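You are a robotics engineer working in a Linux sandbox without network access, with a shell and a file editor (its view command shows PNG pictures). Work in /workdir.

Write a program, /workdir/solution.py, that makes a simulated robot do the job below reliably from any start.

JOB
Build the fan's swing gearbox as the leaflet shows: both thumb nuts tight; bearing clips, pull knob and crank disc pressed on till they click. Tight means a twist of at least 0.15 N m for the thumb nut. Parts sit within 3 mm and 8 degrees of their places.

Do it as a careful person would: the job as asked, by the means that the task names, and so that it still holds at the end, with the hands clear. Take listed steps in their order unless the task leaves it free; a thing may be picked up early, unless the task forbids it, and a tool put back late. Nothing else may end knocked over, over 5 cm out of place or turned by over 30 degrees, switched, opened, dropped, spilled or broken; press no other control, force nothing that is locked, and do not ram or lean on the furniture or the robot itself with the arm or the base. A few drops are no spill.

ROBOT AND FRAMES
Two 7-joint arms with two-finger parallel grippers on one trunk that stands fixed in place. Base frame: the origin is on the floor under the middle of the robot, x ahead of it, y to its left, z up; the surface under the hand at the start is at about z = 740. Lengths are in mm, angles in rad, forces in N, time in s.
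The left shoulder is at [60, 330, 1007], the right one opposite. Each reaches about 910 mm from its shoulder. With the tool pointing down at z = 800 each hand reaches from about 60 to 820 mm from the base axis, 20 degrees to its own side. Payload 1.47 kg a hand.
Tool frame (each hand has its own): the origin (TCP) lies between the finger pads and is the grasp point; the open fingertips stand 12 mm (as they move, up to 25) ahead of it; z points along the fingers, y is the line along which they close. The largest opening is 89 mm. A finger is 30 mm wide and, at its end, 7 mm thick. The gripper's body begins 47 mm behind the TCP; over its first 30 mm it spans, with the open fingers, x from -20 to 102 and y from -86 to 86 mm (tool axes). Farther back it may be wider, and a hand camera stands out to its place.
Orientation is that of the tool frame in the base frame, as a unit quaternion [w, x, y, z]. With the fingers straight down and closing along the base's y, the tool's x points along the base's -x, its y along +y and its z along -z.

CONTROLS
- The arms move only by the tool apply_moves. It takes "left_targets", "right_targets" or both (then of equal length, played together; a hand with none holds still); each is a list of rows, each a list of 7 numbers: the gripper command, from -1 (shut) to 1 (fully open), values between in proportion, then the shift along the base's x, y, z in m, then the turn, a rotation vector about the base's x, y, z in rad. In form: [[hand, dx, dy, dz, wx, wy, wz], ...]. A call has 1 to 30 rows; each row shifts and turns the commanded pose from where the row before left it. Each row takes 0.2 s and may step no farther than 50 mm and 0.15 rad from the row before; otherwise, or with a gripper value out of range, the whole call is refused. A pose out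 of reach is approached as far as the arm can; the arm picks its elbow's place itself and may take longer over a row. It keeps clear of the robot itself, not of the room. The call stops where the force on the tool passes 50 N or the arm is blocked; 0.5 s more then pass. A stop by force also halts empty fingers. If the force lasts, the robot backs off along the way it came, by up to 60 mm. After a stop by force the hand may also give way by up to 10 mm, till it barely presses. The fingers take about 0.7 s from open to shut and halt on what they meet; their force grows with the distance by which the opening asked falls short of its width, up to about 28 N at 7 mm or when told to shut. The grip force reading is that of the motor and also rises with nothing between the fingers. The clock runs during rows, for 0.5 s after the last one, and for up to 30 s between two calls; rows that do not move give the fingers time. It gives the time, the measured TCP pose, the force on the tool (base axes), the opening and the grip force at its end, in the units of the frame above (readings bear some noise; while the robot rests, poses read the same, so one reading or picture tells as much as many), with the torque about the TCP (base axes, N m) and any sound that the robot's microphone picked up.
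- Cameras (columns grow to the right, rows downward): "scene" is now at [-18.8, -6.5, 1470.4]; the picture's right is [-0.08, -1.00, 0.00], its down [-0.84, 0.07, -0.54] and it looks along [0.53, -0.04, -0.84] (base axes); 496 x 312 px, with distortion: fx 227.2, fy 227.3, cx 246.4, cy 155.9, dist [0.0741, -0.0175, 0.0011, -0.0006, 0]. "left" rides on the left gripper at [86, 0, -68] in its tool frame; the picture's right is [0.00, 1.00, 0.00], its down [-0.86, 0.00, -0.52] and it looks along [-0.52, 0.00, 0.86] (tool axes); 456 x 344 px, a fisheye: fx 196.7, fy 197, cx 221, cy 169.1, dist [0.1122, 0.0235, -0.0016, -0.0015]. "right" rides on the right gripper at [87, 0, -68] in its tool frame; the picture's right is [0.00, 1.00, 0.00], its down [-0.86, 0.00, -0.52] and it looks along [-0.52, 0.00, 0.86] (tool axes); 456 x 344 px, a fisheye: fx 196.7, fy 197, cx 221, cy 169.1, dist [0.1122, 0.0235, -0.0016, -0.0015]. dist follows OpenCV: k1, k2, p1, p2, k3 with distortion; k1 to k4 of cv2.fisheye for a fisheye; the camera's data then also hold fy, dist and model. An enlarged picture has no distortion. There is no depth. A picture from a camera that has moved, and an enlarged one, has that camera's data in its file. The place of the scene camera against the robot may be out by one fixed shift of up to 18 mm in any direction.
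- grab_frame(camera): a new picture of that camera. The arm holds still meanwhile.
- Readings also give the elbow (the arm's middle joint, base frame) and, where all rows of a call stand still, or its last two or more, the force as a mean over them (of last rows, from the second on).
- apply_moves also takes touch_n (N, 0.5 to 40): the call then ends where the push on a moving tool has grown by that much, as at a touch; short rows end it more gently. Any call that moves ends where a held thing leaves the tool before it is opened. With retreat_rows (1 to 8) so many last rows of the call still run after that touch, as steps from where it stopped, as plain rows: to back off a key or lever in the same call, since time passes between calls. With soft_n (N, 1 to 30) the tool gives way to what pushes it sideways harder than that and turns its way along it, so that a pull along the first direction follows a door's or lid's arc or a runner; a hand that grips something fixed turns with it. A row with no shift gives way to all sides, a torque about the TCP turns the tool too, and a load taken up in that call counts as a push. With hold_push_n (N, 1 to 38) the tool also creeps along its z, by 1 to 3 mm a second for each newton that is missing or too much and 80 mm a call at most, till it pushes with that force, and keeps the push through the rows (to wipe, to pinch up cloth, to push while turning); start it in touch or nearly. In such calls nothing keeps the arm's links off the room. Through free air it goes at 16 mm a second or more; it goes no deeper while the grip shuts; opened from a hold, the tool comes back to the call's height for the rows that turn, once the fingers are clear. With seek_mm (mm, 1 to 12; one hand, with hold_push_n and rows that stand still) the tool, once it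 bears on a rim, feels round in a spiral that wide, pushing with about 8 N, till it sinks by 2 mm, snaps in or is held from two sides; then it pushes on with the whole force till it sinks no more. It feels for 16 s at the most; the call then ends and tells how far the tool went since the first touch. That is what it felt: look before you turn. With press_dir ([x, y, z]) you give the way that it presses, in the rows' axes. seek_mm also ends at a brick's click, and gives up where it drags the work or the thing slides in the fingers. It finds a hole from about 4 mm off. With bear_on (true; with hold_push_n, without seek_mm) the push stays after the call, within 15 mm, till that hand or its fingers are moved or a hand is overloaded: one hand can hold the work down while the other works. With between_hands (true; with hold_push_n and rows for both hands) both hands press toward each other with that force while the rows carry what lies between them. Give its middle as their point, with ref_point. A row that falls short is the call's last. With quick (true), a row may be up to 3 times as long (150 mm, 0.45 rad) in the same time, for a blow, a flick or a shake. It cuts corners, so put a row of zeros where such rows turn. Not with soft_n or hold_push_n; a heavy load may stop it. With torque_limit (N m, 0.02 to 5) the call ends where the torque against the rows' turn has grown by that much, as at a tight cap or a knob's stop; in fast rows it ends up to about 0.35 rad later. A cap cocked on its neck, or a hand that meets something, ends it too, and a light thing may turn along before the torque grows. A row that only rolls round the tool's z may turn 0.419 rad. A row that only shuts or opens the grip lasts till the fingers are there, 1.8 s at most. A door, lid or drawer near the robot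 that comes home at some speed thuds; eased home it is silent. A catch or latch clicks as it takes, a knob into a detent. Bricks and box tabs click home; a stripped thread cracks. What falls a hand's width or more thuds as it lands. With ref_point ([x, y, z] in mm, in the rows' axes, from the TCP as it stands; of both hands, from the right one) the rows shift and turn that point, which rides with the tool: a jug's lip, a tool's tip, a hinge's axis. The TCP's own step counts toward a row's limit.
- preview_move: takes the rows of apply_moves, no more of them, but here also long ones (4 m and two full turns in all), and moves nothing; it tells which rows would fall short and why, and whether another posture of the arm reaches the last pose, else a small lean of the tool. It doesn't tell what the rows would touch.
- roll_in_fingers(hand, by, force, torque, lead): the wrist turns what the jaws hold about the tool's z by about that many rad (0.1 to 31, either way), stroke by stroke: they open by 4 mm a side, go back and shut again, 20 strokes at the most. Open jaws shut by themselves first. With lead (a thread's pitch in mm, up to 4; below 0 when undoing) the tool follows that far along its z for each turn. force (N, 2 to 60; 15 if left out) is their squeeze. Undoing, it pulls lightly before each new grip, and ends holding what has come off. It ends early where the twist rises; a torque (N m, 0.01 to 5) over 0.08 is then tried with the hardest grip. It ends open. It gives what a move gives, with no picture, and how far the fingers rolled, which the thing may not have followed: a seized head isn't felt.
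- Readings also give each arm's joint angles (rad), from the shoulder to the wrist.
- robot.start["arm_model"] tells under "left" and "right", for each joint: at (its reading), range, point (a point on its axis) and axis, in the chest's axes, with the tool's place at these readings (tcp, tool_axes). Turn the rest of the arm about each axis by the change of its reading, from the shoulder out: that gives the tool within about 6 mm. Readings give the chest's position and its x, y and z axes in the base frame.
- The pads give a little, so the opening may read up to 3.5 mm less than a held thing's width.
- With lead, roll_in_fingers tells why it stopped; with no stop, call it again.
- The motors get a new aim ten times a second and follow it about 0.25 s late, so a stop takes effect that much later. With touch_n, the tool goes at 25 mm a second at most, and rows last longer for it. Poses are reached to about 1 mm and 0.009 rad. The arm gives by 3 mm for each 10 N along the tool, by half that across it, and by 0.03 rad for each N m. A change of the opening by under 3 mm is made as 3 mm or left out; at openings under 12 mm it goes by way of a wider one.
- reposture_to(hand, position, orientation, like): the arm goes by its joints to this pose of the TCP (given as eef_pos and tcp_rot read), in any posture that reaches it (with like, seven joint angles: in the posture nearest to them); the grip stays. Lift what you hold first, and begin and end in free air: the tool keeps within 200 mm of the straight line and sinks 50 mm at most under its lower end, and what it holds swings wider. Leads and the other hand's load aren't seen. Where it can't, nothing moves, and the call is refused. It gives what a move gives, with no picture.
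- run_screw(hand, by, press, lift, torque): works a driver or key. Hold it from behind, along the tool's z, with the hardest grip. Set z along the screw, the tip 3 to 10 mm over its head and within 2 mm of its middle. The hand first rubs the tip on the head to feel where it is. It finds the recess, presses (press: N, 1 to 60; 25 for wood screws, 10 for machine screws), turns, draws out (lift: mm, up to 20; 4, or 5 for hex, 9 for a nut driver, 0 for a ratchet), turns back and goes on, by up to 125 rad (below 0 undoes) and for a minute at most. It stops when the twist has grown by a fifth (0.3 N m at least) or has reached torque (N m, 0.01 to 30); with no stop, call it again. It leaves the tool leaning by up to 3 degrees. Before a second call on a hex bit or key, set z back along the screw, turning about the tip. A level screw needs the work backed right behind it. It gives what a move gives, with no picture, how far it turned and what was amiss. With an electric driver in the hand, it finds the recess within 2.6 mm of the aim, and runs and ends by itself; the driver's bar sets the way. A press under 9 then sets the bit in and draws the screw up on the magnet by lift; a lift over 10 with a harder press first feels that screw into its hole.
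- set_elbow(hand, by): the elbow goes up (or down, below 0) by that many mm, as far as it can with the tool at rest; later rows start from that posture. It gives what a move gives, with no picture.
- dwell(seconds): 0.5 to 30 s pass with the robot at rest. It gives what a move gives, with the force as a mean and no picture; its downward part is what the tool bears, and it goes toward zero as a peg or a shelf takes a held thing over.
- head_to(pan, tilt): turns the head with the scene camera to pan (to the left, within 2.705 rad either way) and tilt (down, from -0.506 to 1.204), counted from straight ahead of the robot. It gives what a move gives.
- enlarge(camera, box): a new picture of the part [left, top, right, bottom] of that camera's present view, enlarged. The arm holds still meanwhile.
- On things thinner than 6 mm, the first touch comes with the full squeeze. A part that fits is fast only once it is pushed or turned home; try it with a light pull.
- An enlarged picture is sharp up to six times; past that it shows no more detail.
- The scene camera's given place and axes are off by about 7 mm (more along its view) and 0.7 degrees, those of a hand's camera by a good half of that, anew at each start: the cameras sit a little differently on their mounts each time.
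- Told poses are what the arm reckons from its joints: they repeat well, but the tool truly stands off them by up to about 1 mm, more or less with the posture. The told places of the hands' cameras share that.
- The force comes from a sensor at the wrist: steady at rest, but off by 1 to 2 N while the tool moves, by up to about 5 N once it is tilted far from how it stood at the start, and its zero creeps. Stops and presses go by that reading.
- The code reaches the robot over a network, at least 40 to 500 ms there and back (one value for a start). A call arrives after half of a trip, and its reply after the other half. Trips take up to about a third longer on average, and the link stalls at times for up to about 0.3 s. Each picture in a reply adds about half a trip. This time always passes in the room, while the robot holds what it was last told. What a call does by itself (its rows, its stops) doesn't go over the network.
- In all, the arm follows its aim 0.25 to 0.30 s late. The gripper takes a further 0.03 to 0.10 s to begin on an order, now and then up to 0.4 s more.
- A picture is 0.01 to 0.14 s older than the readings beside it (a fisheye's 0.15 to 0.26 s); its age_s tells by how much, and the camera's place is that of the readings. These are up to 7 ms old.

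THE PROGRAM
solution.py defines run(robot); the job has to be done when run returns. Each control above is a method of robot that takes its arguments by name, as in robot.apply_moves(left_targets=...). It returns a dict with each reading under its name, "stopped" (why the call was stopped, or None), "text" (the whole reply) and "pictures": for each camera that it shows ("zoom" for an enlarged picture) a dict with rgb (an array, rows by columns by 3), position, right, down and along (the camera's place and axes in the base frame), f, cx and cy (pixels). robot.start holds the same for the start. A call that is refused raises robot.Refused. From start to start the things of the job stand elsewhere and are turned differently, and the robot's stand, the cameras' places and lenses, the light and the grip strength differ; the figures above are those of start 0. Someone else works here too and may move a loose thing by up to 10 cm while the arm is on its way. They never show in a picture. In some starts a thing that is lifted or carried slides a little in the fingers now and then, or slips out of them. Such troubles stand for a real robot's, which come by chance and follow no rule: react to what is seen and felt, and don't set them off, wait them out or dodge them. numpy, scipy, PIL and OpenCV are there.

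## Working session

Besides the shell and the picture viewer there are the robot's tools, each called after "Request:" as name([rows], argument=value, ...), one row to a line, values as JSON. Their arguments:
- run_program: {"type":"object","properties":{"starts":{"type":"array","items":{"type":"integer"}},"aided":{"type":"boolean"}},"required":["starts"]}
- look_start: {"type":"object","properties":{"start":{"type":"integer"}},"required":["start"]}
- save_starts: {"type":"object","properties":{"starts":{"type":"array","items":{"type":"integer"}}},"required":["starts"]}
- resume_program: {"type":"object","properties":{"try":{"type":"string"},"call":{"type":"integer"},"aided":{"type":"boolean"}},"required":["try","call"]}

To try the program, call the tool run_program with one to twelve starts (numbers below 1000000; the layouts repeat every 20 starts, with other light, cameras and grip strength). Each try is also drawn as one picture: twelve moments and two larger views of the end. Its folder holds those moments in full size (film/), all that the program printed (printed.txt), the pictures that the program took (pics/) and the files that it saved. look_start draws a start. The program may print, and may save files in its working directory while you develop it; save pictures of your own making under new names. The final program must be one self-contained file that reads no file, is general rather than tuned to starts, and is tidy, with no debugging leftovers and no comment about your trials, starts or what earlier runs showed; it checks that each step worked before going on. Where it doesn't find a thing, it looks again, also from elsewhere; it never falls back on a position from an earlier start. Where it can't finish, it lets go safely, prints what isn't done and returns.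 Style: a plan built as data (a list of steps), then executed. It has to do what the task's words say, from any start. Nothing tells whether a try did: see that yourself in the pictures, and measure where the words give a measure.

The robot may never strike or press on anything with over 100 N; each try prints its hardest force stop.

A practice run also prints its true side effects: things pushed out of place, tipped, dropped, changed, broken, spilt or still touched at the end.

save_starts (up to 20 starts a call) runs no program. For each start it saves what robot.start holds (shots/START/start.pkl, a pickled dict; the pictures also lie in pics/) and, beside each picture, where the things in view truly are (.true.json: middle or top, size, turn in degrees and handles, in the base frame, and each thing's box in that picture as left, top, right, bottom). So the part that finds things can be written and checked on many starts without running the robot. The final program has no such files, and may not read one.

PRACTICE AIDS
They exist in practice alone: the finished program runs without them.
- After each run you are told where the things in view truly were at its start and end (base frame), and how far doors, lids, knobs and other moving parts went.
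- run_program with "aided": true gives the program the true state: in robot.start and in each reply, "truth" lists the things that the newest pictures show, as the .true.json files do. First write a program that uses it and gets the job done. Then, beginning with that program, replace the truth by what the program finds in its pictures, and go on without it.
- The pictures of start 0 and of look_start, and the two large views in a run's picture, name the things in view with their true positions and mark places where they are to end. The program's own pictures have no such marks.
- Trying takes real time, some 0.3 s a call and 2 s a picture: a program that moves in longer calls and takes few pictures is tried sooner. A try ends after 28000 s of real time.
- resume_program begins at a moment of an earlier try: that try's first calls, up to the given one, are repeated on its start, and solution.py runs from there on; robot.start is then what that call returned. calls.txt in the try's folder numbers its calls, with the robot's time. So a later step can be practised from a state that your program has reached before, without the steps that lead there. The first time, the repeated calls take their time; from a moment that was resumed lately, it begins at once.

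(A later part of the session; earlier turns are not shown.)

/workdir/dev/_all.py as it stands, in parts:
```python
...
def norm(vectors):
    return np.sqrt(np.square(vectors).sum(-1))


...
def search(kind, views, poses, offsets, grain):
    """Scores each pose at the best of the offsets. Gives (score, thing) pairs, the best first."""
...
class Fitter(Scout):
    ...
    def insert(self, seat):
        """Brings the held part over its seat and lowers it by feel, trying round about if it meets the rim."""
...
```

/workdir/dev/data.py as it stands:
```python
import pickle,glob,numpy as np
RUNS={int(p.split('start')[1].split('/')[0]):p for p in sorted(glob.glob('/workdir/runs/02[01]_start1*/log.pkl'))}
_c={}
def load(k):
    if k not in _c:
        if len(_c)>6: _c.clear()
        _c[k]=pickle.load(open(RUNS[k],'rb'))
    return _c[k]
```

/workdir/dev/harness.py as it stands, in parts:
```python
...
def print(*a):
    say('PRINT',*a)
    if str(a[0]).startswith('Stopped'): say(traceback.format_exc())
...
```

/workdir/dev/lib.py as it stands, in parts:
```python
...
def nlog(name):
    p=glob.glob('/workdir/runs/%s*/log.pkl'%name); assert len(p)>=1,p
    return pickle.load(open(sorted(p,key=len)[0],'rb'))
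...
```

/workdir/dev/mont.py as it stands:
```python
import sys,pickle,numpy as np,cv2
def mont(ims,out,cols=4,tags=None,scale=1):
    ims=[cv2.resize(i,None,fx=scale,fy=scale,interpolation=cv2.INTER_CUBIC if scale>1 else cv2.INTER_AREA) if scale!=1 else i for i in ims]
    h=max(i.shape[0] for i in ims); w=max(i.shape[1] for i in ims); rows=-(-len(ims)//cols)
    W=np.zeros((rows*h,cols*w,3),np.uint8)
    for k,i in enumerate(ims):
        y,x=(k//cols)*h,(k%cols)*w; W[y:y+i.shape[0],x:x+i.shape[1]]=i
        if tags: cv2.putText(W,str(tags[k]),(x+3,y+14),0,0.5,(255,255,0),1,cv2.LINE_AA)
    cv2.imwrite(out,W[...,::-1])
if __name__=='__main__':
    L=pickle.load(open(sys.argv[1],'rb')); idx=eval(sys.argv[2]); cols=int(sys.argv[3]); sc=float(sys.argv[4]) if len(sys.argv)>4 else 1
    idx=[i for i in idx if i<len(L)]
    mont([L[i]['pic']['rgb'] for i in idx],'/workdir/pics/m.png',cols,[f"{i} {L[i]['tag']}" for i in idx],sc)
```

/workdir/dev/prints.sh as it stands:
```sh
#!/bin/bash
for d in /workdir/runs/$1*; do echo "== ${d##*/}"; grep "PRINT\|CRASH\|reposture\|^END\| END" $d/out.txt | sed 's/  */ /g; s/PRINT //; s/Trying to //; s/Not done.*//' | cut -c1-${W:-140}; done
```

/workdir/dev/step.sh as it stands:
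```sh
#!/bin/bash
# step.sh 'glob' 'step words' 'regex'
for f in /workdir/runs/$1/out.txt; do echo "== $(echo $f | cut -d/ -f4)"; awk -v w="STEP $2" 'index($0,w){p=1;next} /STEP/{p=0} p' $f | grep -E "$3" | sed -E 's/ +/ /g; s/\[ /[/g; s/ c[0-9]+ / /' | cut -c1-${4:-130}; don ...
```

View /workdir/pics/m.png

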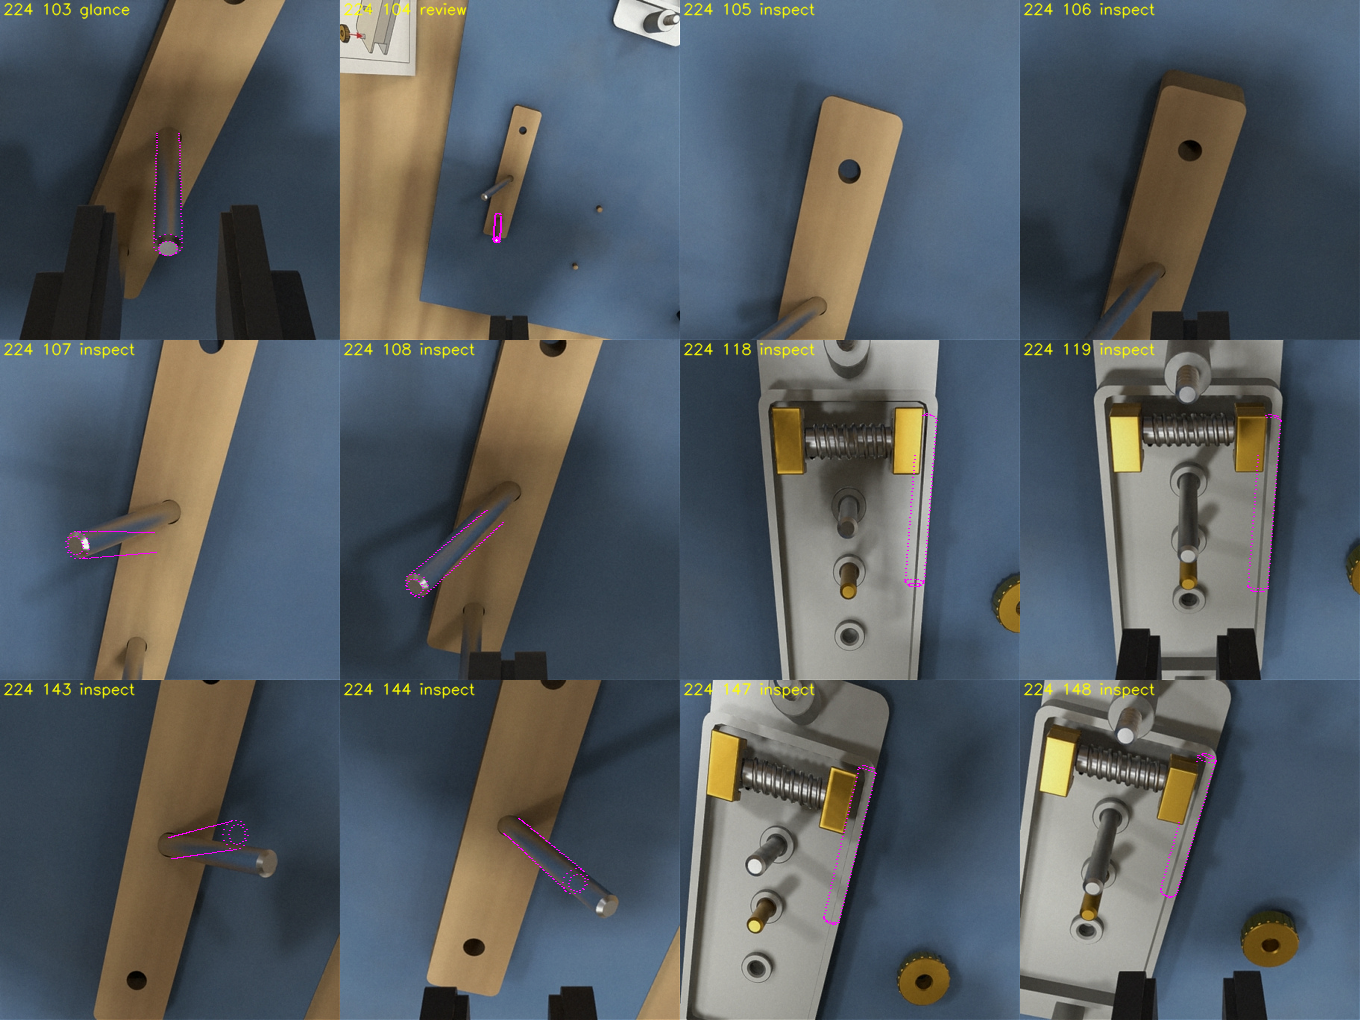

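```bash
cd /workdir && python3 - <<'E'
import glob,re
n=0
for f in sorted(glob.glob('runs/0[23]*/out.txt')):
    L=open(f).read().splitlines()
    last=None;pos=''
    for i,l in enumerate(L):
        w=l.split()
        if 'opening' in l and 'asked' in l: last=(int(w[0]),int(w[1][1:])); n+=1
        if 'slipped from' in l and 'PRINT' in l and last:
            nxt=[x for x in L[i:i+25] if 'locate' in x and ' OK ' in x]
            print(f.split('/')[1],l.split(': the ')[-1][:18].ljust(18),'dt',int(w[0])-last[0],'dcalls',int(w[1][1:])-last[1], re.sub(' +',' ',nxt[0].split(' at ')[1])[:42] if nxt else '-')
E
cat dev/t_loc.py | head -50; cat dev/t_one.py
```

```text
024_start103 white worm wheel s dt 58 dcalls 39 [511.4 54.4 756.5] lean 0 yaw 0.0 err [ 0.
024_start110 bearing clip slipp dt 4 dcalls 2 [402.5 242.2 753.9] lean 0 yaw 60.3 err [-
024_start111 long steel axle sl dt 7 dcalls 4 [484.2 130.1 750.9] lean 90 yaw 77.1 err [
024_start114 bearing clip slipp dt 14 dcalls 6 [382.2 214.8 751.3] lean 94 yaw -253.1 err
025_start119 bearing clip slipp dt 18 dcalls 8 [492.4 -50.6 752.3] lean 90 yaw 45.7 err [
026_start123 bearing clip slipp dt 3 dcalls 2 [544. 341.8 753.8] lean 0 yaw -16.5 err [ 
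026_start134 long steel axle sl dt 2 dcalls 2 [491.1 -43. 755.3] lean 55 yaw -86.4 err [
029_start162 bearing clip slipp dt 7 dcalls 4 [605.1 10.4 753.8] lean 0 yaw 7.2 err [ 0.
029_start162 gear spacer slippe dt 9 dcalls 6 [596.2 -77.9 754.4] lean 90 yaw -258.6 err
029_start165 bearing clip slipp dt 8 dcalls 4 [525.2 54.3 753.8] lean 0 yaw -263.5 err [
029_start172 short brass axle s dt 8 dcalls 4 [490.2 32.9 750.9] lean 90 yaw 60.5 err [ 
029_start172 gear spacer slippe dt 8 dcalls 4 [476.6 123. 754.4] lean 90 yaw 26.7 err [ 
029_start175 white worm wheel s dt 7 dcalls 4 [547.5 58. 756.5] lean 0 yaw -147.0 err [ 
029_start175 thumb nut slipped  dt 2 dcalls 1 [ 597.1 -256.6 754.4] lean 0 yaw -0.0 err 
029_start175 thumb nut slipped  dt 6 dcalls 4 [ 561.8 -217.3 754.4] lean 0 yaw -112.2 er
029_start175 pull knob slipped  dt 5 dcalls 4 [ 323.2 -344.1 758.4] lean 90 yaw 4.7 err 
031_start184 thumb nut slipped  dt 3 dcalls 2 [594.1 -19.7 758.6] lean 90 yaw 29.8 err [
032_start188 bearing clip slipp dt 5 dcalls 4 [397.8 131.9 752.3] lean 90 yaw 50.8 err [
032_start188 gear cover slipped dt 3 dcalls 2 [ 353.6 -294.6 761.3] lean 0 yaw 6.8 err [
032_start188 thumb nut slipped  dt 3 dcalls 2 [492.2 113. 754.4] lean 180 yaw -264.0 err
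032_start191 white worm wheel s dt 6 dcalls 4 [306.6 322.4 756.5] lean 0 yaw 0.1 err [0.
032_start191 gear spacer slippe dt 7 dcalls 4 [344.6 118.7 756.4] lean 0 yaw -194.6 err 
032_start197 bearing clip slipp dt 3 dcalls 2 [442.7 120.1 753.8] lean 0 yaw 29.5 err [-
032_start197 bearing clip slipp dt 3 dcalls 2 [442.8 120.7 753.8] lean 0 yaw 30.1 err [-
032_start204 steel worm slipped dt 11 dcalls 6 [701.2 93.9 744.9] lean 0 yaw 4.5 err [ 0.
036_start224 long steel axle sl dt 3 dcalls 2 [560.9 29.3 781.6] lean 59 yaw -95.4 err [
036_start237 steel worm slipped dt 7 dcalls 4 [411.2 5.3 752.9] lean 0 yaw -253.6 err [ 
036_start237 white worm wheel s dt 6 dcalls 4 [491. 162.2 756.5] lean 0 yaw 0.0 err [-0.
036_start238 clutch sleeve slip dt 12 dcalls 6 [602.5 -47.4 752.5] lean 0 yaw -12.7 err [
036_start238 pull knob slipped  dt 8 dcalls 4 [ 521.4 -111.7 757.5] lean 78 yaw -205.5 e
"""regression of locate on logged inspect pairs: t_loc.py part/of runs-glob [kind substring]"""
import sys; sys.path.insert(0,'/workdir/dev')
from lib import *
import os
k,n=map(int,sys.argv[1].split('/'))
runs=sorted(os.path.basename(p) for p in glob.glob('/workdir/runs/'+sys.argv[2]))[k::n]
for run in runs:
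    L=nlog(run); i=0; B=bench_of_run(run,L)
    while i<len(L)-1:
        e=L[i]
        if not(e['tag']=='inspect'==L[i+1]['tag'] and np.allclose(e['P'],L[i+1]['P'])): i+=1; continue
        views=[NV(L[i]),NV(L[i+1])]; i+=2; big=e['size']>200
        T=[(norm((t['centre']-e['P'])[:2]),t) for v in views for t in v.truth if t['name'] in BY and big==('cover' in t['name'])]
        if not T or e['load']: continue
        d,t=min(T,key=lambda x:x[0])
        if d>(80 if big else 32) or (len(sys.argv)>3 and sys.argv[3] not in t['name']): continue
        kind=BY[t['name']]; t0=time.time()
        m,f=locate(kind,views,e['P'],80 if big else max(20,d+3),max(754,t['foot_top_z'][0]+3),B.has_room,B.slopes(e['P']))
        if f is None: print(run,i-1,kind.name,'NONE'); continue
        er=f.middle-t['centre']; lean=kind.lean(f.pose)/DEG
        bad=norm(er)>1.8 or (abs(lean-t['tilt'])>5 and abs(180-lean-t['tilt'])>5*kind.same_inverted and kind is not WORM)
        print(run[2:3]+run[-4:],i-1,kind.name,'d %.0f'%d,er.round(1),'lean %.0f/%d'%(lean,t['tilt']),np.array(evidence(f,views)),'%.1f %.0fs'%(m,time.time()-t0),'BAD' if bad else '',flush=True)
"""t_one.py run:view:kind ..."""
import sys; sys.path.insert(0,'/workdir/dev')
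import lib
from lib import *
ims=[]
for spec in sys.argv[1:]:
    run,i,kn=spec.split(':'); run=run.replace('s','_start'); i=int(i); L=nlog(run); B=bench_of_run(run,L)
    views=[NV(L[i-1]),NV(L[i])]; kind=[k for k in KINDS if kn in k.name][0]; e=L[i]
    t=min([t for v in views for t in v.truth if kn in t['name']],key=lambda t:norm(t['centre']-e['P']),default=dict(centre=e['P'],tilt=-1))
    seen=[]; m0=lib.merit
    def m(f,v): r=m0(f,v); seen.append((r,len(seen),f)); return r
    lib.merit=m
    sc,f=locate(kind,views,e['P'],80 if kind is COVER else (e['size']-62)/2,754,B.has_room,B.slopes(e["P"])); lib.merit=m0
    print(spec,'->',round(sc,1),t['centre'],t['tilt'],len(seen),'WIN',(f.middle-t['centre']).round(1),kind.lean(f.pose)/DEG,np.array(evidence(f,views)))
    for r,n,g in [x for x in sorted(seen,key=lambda x:-x[0]) if kind.lean(x[2].pose)<float(__import__('os').environ.get('LEAN',9))][:7]: print('  ',n,round(r,1),(g.middle-t['centre']).round(1),'lean %.0f low %.1f'%(kind.lean(g.pose)/DEG,g.lowest),np.array(evidence(g,views)))
    if 'LEAN' in __import__('os').environ: f=max([x for x in seen if kind.lean(x[2].pose)<1],key=lambda x:x[0])[2]
    ims+=[draw(v,fs,(e['P'],2.6*kind.shape.reach+10),260) for v in views for fs in ([],[f])]
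mont(ims,'/workdir/pics/m.png',4,['']*len(ims))
```

```bash
cd /workdir && ls runs | tr '\n' ' '; dev/prints.sh 030; dev/prints.sh 031; tail -25 runs/030*/solution.py | tail -30; tail -22 runs/031_start184/solution.py
```

```text
003_start0 004_start0 005_start0 006_start0 007_start0 008_start0 009_start0 010_start0 011_start0 012_start0 013_start0 014_start0 015_start0 016_start0 017_start0 018_start19 018_start7 019_start19 020_start101 021_start100 021_start102 021_start103 021_start104 021_start105 021_start107 021_start108 021_start109 022_start111 022_start117 023_start103 023_start106 023_start110 023_start111 024_start100 024_start103 024_start106 024_start110 024_start111 024_start114 025_start100 025_start101 025_start104 025_start108 025_start112 025_start113 025_start117 025_start119 026_start120 026_start121 026_start123 026_start125 026_start128 026_start131 026_start134 026_start136 027_start140 027_start141 027_start147 027_start148 027_start153 027_start156 027_start157 027_start159 028_start156 029_start162 029_start165 029_start167 029_start169 029_start170 029_start172 029_start174 029_start175 029_start178 029_start179 030_start180 030_start181 030_start183 030_start184 031_start180 031_start181 031_start183 031_start184 032_start186 032_start187 032_start188 032_start191 032_start193 032_start196 032_start197 032_start198 032_start200 032_start201 032_start203 032_start204 033_start213 033_start216 033_start218 034_start218 035_start218 036_start220 036_start221 036_start223 036_start224 036_start226 036_start227 036_start228 036_start231 036_start233 036_start236 036_start237 036_start238 == 030_start180
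 838 c343 v103 tighten the first thumb nut: row 1 steps farther than a row can; nothing moved.
 850 c353 v103 reposture_to left aim [ 380. 280. 1060.] yaw -149 tilt -0 is [ 207.3 -311.9 821.9] yaw -149 tilt -0 [ 1.2 0.81 0.22 1.29 -0.1
 866 c362 v103 tighten the first thumb nut: the left hand does not get to its goal.
 942 c398 v109 tighten the first thumb nut: row 1 steps farther than a row can; nothing moved.
 954 c407 v109 reposture_to left aim [ 380. 280. 1060.] yaw -127 tilt -0 is [ 136.3 -231.7 870.2] yaw -127 tilt 0 [1.42 0.42 0.01 1.77 0. 0.
 970 c416 v109 tighten the first thumb nut: the left hand does not get to its goal.
1235 c529 v115 tighten the first thumb nut: the thumb nut is not tight yet.
1235 c529 v115 Stopped: 5 attempts to tighten the first thumb nut failed. 
1248 c533 v115 END real 1245 cpu 122
== 030_start181
 773 c334 v103 tighten the first thumb nut: row 1 steps farther than a row can; nothing moved.
 824 c353 v110 tighten the first thumb nut: the gearbox is not where it was.
 873 c374 v117 tighten the first thumb nut: the gearbox is not where it was.
 922 c395 v124 tighten the first thumb nut: the gearbox is not where it was.
 969 c414 v131 tighten the first thumb nut: the gearbox is not where it was.
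 969 c414 v131 Stopped: 5 attempts to tighten the first thumb nut failed. 
 979 c418 v131 END real 1153 cpu 224
== 030_start183
 592 c270 v90 put on the first thumb nut: the thumb nut is not where it was.
 834 c339 v108 tighten the first thumb nut: row 1 steps farther than a row can; nothing moved.
 904 c367 v114 tighten the first thumb nut: row 1 steps farther than a row can; nothing moved.
 923 c380 v114 reposture_to right aim [ 380. -280. 1060.] yaw 169 tilt -0 is [ -25.7 -372.1 1060.2] yaw 169 tilt -0 [-2.13 -1.41 -0.15 2.58 
1055 c427 v128 tighten the first thumb nut: row 1 steps farther than a row can; nothing moved.
1075 c443 v128 reposture_to right aim [ 380. -280. 1060.] yaw 157 tilt -0 is [-394.6 -194.1 877.6] yaw 157 tilt 0 [-1.26 -2.02 -0.95 2.04 -1
1136 c463 v135 tighten the first thumb nut: the gearbox is not where it was.
1186 c482 v142 tighten the first thumb nut: the gearbox is not where it was.
1186 c482 v142 Stopped: 5 attempts to tighten the first thumb nut failed. 
1198 c486 v142 END real 1328 cpu 189
== 030_start184
 803 c355 v103 tighten the first thumb nut: row 1 steps farther than a row can; nothing moved.
 815 c368 v103 reposture_to left aim [ 380. 280. 1060.] yaw -148 tilt -0 is [ 285.5 -327.5 856.4] yaw -148 tilt -0 [ 1.24 0.93 -0. 0.97 0. 1
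 832 c377 v103 tighten the first thumb nut: the left hand does not get to its goal.
 884 c406 v107 tighten the first thumb nut: row 1 steps farther than a row can; nothing moved.
 897 c415 v107 reposture_to left aim [ 380. 280. 1060.] yaw -121 tilt -0 is [ 378.9 280.3 1059.9] yaw -121 tilt -0 [ 1.78 -1.27 -0.81 2.17 -
 912 c424 v107 tighten the first thumb nut: the left hand does not get to its goal.
 924 c437 v107 reposture_to left aim [ 380. 280. 1060.] yaw 171 tilt -0 is [ -13.7 -214.2 900.2] yaw 171 tilt 0 [ 1.51 0.33 0.22 1.82 -0.09 
 998 c472 v113 tighten the first thumb nut: row 1 steps farther than a row can; nothing moved.
 998 c472 v113 Stopped: 5 attempts to tighten the first thumb nut failed. 
1010 c477 v113 END real 1139 cpu 144
== 031_start180
1064 c371 v104 END real 1346 cpu 136
== 031_start181
 942 c360 v104 END real 1215 cpu 141
== 031_start183
1037 c382 v104 END real 1352 cpu 109
== 031_start184
 468 c213 v72 put on the first thumb nut: the thumb nut slipped from the fingers.
1081 c429 v121 END real 1388 cpu 169
_follow=Hand.follow
def follow(h,path,**k):
    r=_follow(h,path,**k)
    if not k and norm(h.force)>7: say('  force',h.force,incase(h))
    return r
Hand.follow=follow
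hook(Hand,'wring',lambda r,t,h,tw: say('  WRING',r,tw,h.joints[6],incase(h)))
hook(Fitter,'rub',lambda r,t,s,seat: say('  RUBBED',incase(s.hand),s.hand.force))
import os,re
LIMIT=9000
say('cwd',os.getcwd())
def setup(robot): pass
_run=run
def run(robot):
    try: setup(robot); _run(Spy(robot))
    except Exception: say('CRASH',traceback.format_exc()); builtins.print('CRASH')
    finally:
        say('END real %.0f cpu %.0f'%(time.time()-T0,time.process_time())); pickle.dump(LOG,open('log.pkl','wb'))
def variant(robot): return int(re.findall(r'start(\d+)',os.getcwd())[-1])
def setup(robot):
    n=variant(robot); say('VARIANT',n)
    PLAN[:]=PLAN[13:18]tail: option used in invalid context -- 2
```

```bash
cd /workdir && cat dev/lib.py; cat dev/show.py
```

```text
import glob,sys,time,pickle
exec(compile(''.join(open(f).read() for f in sorted(glob.glob('/workdir/src/*.py'))),'/workdir/dev/_all.py','exec'))
open('/workdir/dev/_all.py','w').write(''.join(open(f).read() for f in sorted(glob.glob('/workdir/src/*.py'))))
from data import *
from mont import mont
np.set_printoptions(precision=2,suppress=True,linewidth=200)
cv2.setNumThreads(1)
BY={k.name:k for k in KINDS}
def draw(view,things,crop=None,size=300,colour=(255,0,255)):
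    """crop: (centre3d, mm)"""
    if crop is not None:
        c=view.project(np.array(crop[0],float)); h=crop[1]/2*view.scale(np.array(crop[0],float))
    else: c=view.size/2; h=view.size.max()/2
    s=size/(2*h); M=np.array([[s,0,-(c[0]-h)*s],[0,s,-(c[1]-h)*s]])
    im=cv2.warpAffine(np.clip(view.rgb,0,255).astype(np.uint8),M,(size,size),flags=cv2.INTER_CUBIC)
    for t in things:
        if t is None: continue
        for p in Outline(view,t).pixels:
            q=np.round(M@np.r_[p,1]).astype(int)
            if 0<=q[0]<size and 0<=q[1]<size: im[q[1],q[0]]=colour; im[q[1],max(q[0]-1,0)]=colour
    return im
def truth_of(L):
    T=[]
    for e in [L[0]['start']]+L:
        for t in e['truth'] or []:
            if not any(u['name']==t['name'] and norm(np.subtract(u['centre'],t['centre']))<20 for u in T): T.append(t)
    return T
try:
    CAL=pickle.load(open('/workdir/dev/cal.pkl','rb')); BLUE=pickle.load(open('/workdir/dev/blue.pkl','rb'))
except Exception: pass
def VW(k,e,screens=()): return View(e['pic'],CAL[k,e['hand']],BOARD_BLUE/BLUE[k,e['hand']],screens)
def case_of(L):
    red=[t for t in truth_of(L) if 'red gear' in t['name']][0]; return np.array([red['centre'][0]+135,red['centre'][1]+145,748])
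# ---- new-format logs
ALL={**BY,**{k.name:k for k in (CASE,BOARD,FIXTURES,LEAFLET)}}
def nlog(name):
    p=glob.glob('/workdir/runs/%s*/log.pkl'%name); assert len(p)>=1,p
    return pickle.load(open(sorted(p,key=len)[0],'rb'))
def gearbox_of(e,pose):
    b=Bench(None,None,Thing(CASE,pose))
    for i,(n,p) in enumerate(e['fitted']): b.record(i,Thing(ALL[n],pose@p))
    return b.gearbox
def thing_of(e,n,p):
    if n=='fingers': return Thing(Kind('fingers','black',finger_shape(round(e['opening'],1))),p)
    if n=='gearbox': return gearbox_of(e,p)
    return Thing(ALL[n],p)
def NV(e):
    p=dict(e['pic']); p['rgb']=cv2.imdecode(p['rgb'],1)[...,::-1]
    v=View(p,e['correction'],e['gains'],[thing_of(e,*s) for s in e['screens']]); v.truth=e['truth']; return v
def ntruth(L):
    T=[]
    for e in L:
        for t in e['truth'] or []:
            if not any(u['name']==t['name'] and norm(np.subtract(u['centre'],t['centre']))<20 for u in T): T.append(t)
    return T

import re
def bench_of_run(run,L):
    r=[x for x in open('/workdir/runs/%s/out.txt'%run) if 'SURVEY' in x][0]
    m=re.search(r'board \[(.*?)\] (\S+) leaflet \[(.*?)\] (\S+)',r)
    f=lambda k,a,b: Thing(k,shift(np.array(a.split(),float))@turn(Z*float(b)*DEG))
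    board=f(BOARD,m[1],m[2])
    return Bench(board,f(LEAFLET,m[3],m[4]),Thing(CASE,board.pose@shift([35,0,0])@turn(-Z*np.pi/2)))
"""show.py 'run:indices;run:indices' cols size [crop_mm] [nofit|both] -> pics/m.png"""
import sys; sys.path.insert(0,'/workdir/dev')
from lib import *
cols=int(sys.argv[2]); size=int(sys.argv[3]); crop=float(sys.argv[4]) if len(sys.argv)>4 else 0; mode=sys.argv[5] if len(sys.argv)>5 else ''
ims=[];lab=[]
for spec in sys.argv[1].split(';'):
    run,idx=spec.split(':',1); L=nlog(run.replace('s','_start') if 'start' not in run else run)
    idx=eval(idx); idx=[idx] if isinstance(idx,int) else idx
    for i in idx:
        if i>=len(L): continue
        e=L[i]; v=NV(e); fits=[thing_of(e,*f) for f in e['fits']]
        for f in {'':[fits[-3:]],'nofit':[[]],'both':[[],fits[-3:]]}[mode]:
            ims.append(draw(v,f,(e['P'],crop) if crop else None,size)); lab.append(f"{run[-3:]} {i} {e['tag']}")
mont(ims,'/workdir/pics/m.png',cols,lab)
```

```bash
cd /workdir && dev/step.sh '036*227' 'put on the pull knob' 'grasp|PRINT|locate|goal|knob at|feel|load' 190 | head -60; grep "pull knob at" runs/036_start227/out.txt | head -3 | cut -c1-200; python3 dev/show.py '036s227:258,259,260,265,266,267,268,269' 4 340
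```

```text
== 036_start227
1934 v219 locate pull knob at [613.3 -16.3 783.7] lean 90 yaw 88.8 err [189.3 151.7 25.7] ev [0.25 0.77 185.74] merit 2.8 no 5.6s
2017 v237 locate crank disc at [538.3 -336.2 756.9] lean 0 yaw -53.8 err [0.3 0.8 -0.1] ev [0.67 0.73 467.93] merit 13.8 OK 20.2s
2043 v239 locate pull knob at [424.5 -168.1 759.9] lean 76 yaw -165.1 err [0.5 -0.1 1.9] ev [0.41 0.69 347.9 ] merit 5.7 no 5.1s
2139 v253 locate pull knob at [653.4 116.2 780.5] lean 90 yaw -197.5 err [229.4 284.2 22.5] ev [0.36 0.54 145.28] merit 2.5 no 6.2s
2152 v255 locate pull knob at [651.6 68.9 782.5] lean 90 yaw -2.2 err [227.6 236.9 24.5] ev [0.25 0.55 139.31] merit 1.3 no 6.5s
2164 v257 locate pull knob at [652.7 17.3 773.3] lean 79 yaw -181.4 err [228.7 185.3 15.3] ev [0.84 0.88 63.77] merit 6.0 OK 8.3s
2164 v257 grasp pull knob none 0.6s
2164 v257 grasp pull knob none 18.7s
2164 v257 PRINT Trying to put on the pull knob: there is no way to grip the pull knob.
2202 v260 locate pull knob at [650.5 24.8 767.3] lean 87 yaw -1.5 err [226.5 192.8 9.3] ev [0.88 0.73 61.63] merit 5.7 OK 10.4s
2202 v260 grasp pull knob none 0.5s
2202 v260 grasp pull knob none 17.1s
2202 v260 PRINT Trying to put on the pull knob: there is no way to grip the pull knob.
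2243 v263 locate pull knob at [650.1 30.5 769.6] lean 43 yaw -174.9 err [226.1 198.5 11.6] ev [0.68 0.71 37.55] merit 3.3 OK 5.0s
2243 v263 grasp pull knob none 2.4s
2243 v263 grasp pull knob none 6.0s
2243 v263 PRINT Trying to put on the pull knob: there is no way to grip the pull knob.
2361 v286 locate crank disc at [538.2 -336.2 756.9] lean 0 yaw -53.5 err [0.2 0.8 -0.1] ev [0.75 0.74 473.04] merit 15.6 OK 19.6s
2386 v288 locate pull knob at [424.6 -168. 758.4] lean 90 yaw -162.7 err [0.6 0. 0.4] ev [0.72 0.83 394.22] merit 13.7 OK 4.2s
2386 v288 grasp pull knob 3.79 right w21 o35 pitch 60 tip [-0.5 0. 14.7] tool [436.8 -164.2 779.5] yaw -163 tilt -30 0.3s
2399 v289 track glance pull knob at [424.6 -167.8 758.4] lean 90 yaw -162.7 err [0.6 0.2 0.4] ev [0.79 0.94 181.37] moved [-0.03 0.16 0. ]
2404 v289 feel free tips [221.1 -205.7 31.5] miss [0.1 0.2 -0.2] F [1.5 1.4 0.1]
2404 v290 track glance pull knob at [424.5 -167.9 758.4] lean 90 yaw -162.8 err [0.5 0.1 0.4] ev [0.69 0.05 179.46] moved [-0.04 -0.07 0. ]
2404 v290 PRINT Trying to put on the pull knob: the pull knob is not where it was.
2419 v293 locate pull knob at [424.6 -167.9 758.4] lean 90 yaw -162.8 err [0.6 0.1 0.4] ev [0.72 0.83 358.96] merit 13.3 OK 4.2s
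2419 v293 grasp pull knob 4.74 right w21 o35 pitch -30 tip [-5.3 0. 13.1] tool [443.9 -161.9 776.2] yaw 17 tilt 60 0.3s
2432 v294 track glance pull knob at [424.4 -168.1 758.4] lean 90 yaw 17.2 err [0.4 -0.1 0.4] ev [0.79 0.88 212.25] moved [-0.14 -0.21 0. ]
2440 v294 feel free tips [221.3 -207. 36.8] miss [0.3 0.7 -0.8] F [2.3 1.9 0.9]
2440 v295 track glance pull knob at [424.5 -167.7 758.4] lean 90 yaw 17.2 err [0.5 0.3 0.4] ev [0.77 0.8 179.17] moved [0.03 0.38 0. ]
2442 v295 feel free tips [221. -207. 15.3] miss [0.2 0.7 -0.8] F [1.9 1.6 0.8]
2447 v296 load [0.1 0.2 0.1] pitch -0.0 [0.62 0.42 122.93] err [-0. 0.5 0.3]
2447 v296 goal [640.4 57.8 825.4] yaw 104 tilt -30 lean 0 0.0s
2465 v298 load [-0.1 -0.1 -0.1] pitch -0.1 [0.81 0.63 122.95] err [-0.3 0.4 -0.6]
2468 v298 feel free part [-26.3 0.6 76. ] low 61.5 miss [0.7 0.8 0.5] F [-0.1 -1.3 -0.1]
2468 v300 load [0.2 0. 0.2] pitch -0.1 [0.85 0.47 122.94] err [0.2 0.4 -0.3]
2472 v300 feel TOUCH part [-26. 0.3 68.4] low 53.9 miss [0.3 0.6 14.5] F [-0.2 -1.2 -0.7]
2485 v300 feel TOUCH part [-25.2 0.4 56.5] low 42.0 miss [0.1 -0.8 2.9] F [0. -1.2 0.1]
 288 c126 v41   locate pull knob at [ 438.1 -161.2  758.4] lean 90 yaw 16.9 err [14.1  4.8  0.4] ev [  0.47   0.35 355.87] merit 4.4 no 25.3s
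1934 c968 v219   locate pull knob at [613.3 -16.3 783.7] lean 90 yaw 88.8 err [189.3 151.7  25.7] ev [  0.25   0.77 185.74] merit 2.8 no 5.6s
2043 c1019 v239   locate pull knob at [ 424.5 -168.1  759.9] lean 76 yaw -165.1 err [ 0.5 -0.1  1.9] ev [  0.41   0.69 347.9 ] merit 5.7 no 5.1s
```

View /workdir/pics/m.png

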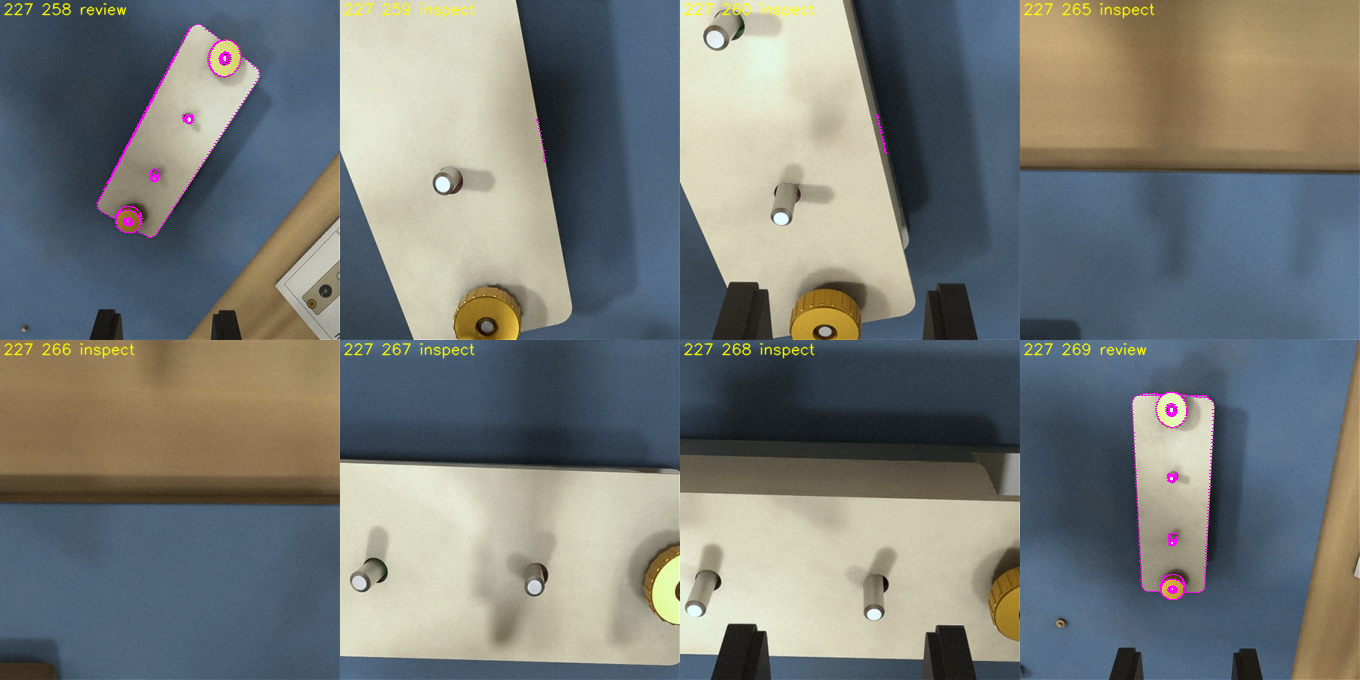

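```bash
cd /workdir && python3 dev/t_one.py 036s227:41:knob 036s227:239:knob; python3 - <<'E'
import sys; sys.path.insert(0,'/workdir/dev')
from lib import *
L=nlog('036_start227')
for i in (41,239,288): print(i,L[i]['P'],L[i]['size'],[s[0] for s in L[i]['screens']])
E
python3 dev/show.py '036s227:40,41,238,239,287,288,290' 4 340
```

```text
036s227:41:knob -> 4.4 [424.0, -166.0, 758.0] 90 77 WIN [14.1  4.8  0.4] 89.99999999988218 [  0.47   0.35 355.87]
   1 4.7 [14.1  4.8  0.4] lean 90 low 748.0 [  0.47   0.35 355.87]
   10 4.7 [14.1  4.8  0.4] lean 90 low 748.0 [  0.47   0.35 355.87]
   74 4.7 [14.1  4.8  0.4] lean 90 low 748.0 [  0.47   0.35 355.86]
   76 4.7 [14.1  4.8  0.4] lean 90 low 748.0 [  0.47   0.35 355.87]
   69 4.6 [14.1  4.8  0.4] lean 90 low 748.0 [  0.47   0.35 355.87]
   71 4.6 [14.1  4.8  0.4] lean 90 low 748.0 [  0.47   0.35 355.87]
   70 4.6 [14.1  4.8  0.4] lean 90 low 748.0 [  0.47   0.35 355.87]
036s227:239:knob -> 14.2 [424.0, -168.0, 758.0] 90 130 WIN [0.3 0.1 0.4] 89.9999999999427 [  0.73   0.83 402.79]
   2 15.0 [0.3 0.1 0.4] lean 90 low 748.0 [  0.73   0.83 402.79]
   13 15.0 [0.3 0.1 0.4] lean 90 low 748.0 [  0.73   0.83 402.79]
   25 15.0 [0.3 0.1 0.4] lean 90 low 748.0 [  0.73   0.83 402.79]
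   129 15.0 [0.3 0.1 0.4] lean 90 low 748.0 [  0.73   0.83 402.26]
   89 15.0 [0.3 0.1 0.4] lean 90 low 748.0 [  0.73   0.83 402.26]
   83 15.0 [0.3 0.1 0.4] lean 90 low 748.0 [  0.73   0.83 402.26]
   1 15.0 [0.3 0.1 0.4] lean 90 low 748.0 [  0.73   0.83 402.26]
41 [ 428.89 -164.91  754.13] 90 ['fingers']
239 [ 424.95 -174.31  754.13] 90 ['fingers']
288 [ 430.61 -165.63  754.13] 90 ['fingers']
```

View /workdir/pics/m.png

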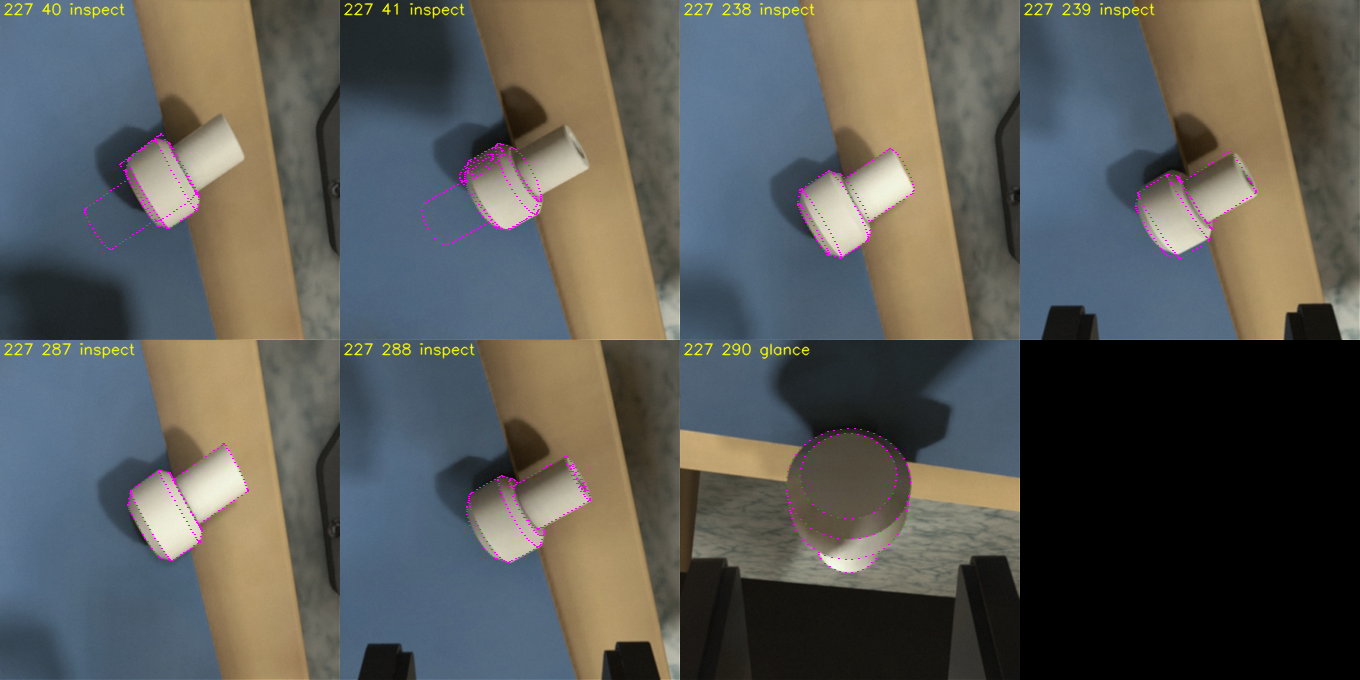

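```bash
cd /workdir && python3 - <<'E'
import glob,re
import numpy as np
for f in sorted(glob.glob('runs/029*/out.txt')+glob.glob('runs/03*/out.txt')):
    for l in open(f):
        m=re.search(r'(locate|track glance|track review) (.*?) at .* err (\[.*?\]|\?) ev \[(.*?)\]',l)
        if not m: continue
        ev=np.array(m[4].split(),float)
        err=np.linalg.norm(np.array(m[3][1:-1].split(),float)) if m[3]!='?' else -1
        if ev[0]>0.5 and ev[1]<0.25: print(f.split('/')[1][:3]+f.split('/')[1][-3:],l.split()[2],m[1],m[2],round(err,1),ev)
E
```

```text
029165 v140 track glance long steel axle 0.4 [ 0.8   0.21 90.25]
030180 v37 locate white worm wheel 290.8 [  0.51  -0.   421.95]
030181 v37 locate gear spacer 640.0 [  0.73   0.2  179.65]
031180 v37 locate white worm wheel 291.0 [  0.53   0.   420.58]
032197 v161 track glance gear spacer 1.1 [  0.83   0.22 103.78]
032200 v37 locate white worm wheel 292.1 [5.3000e-01 6.0000e-02 4.4968e+02]
032201 v37 locate gear spacer 640.5 [  0.74   0.24 203.73]
036227 v290 track glance pull knob 0.6 [6.9000e-01 5.0000e-02 1.7946e+02]
```

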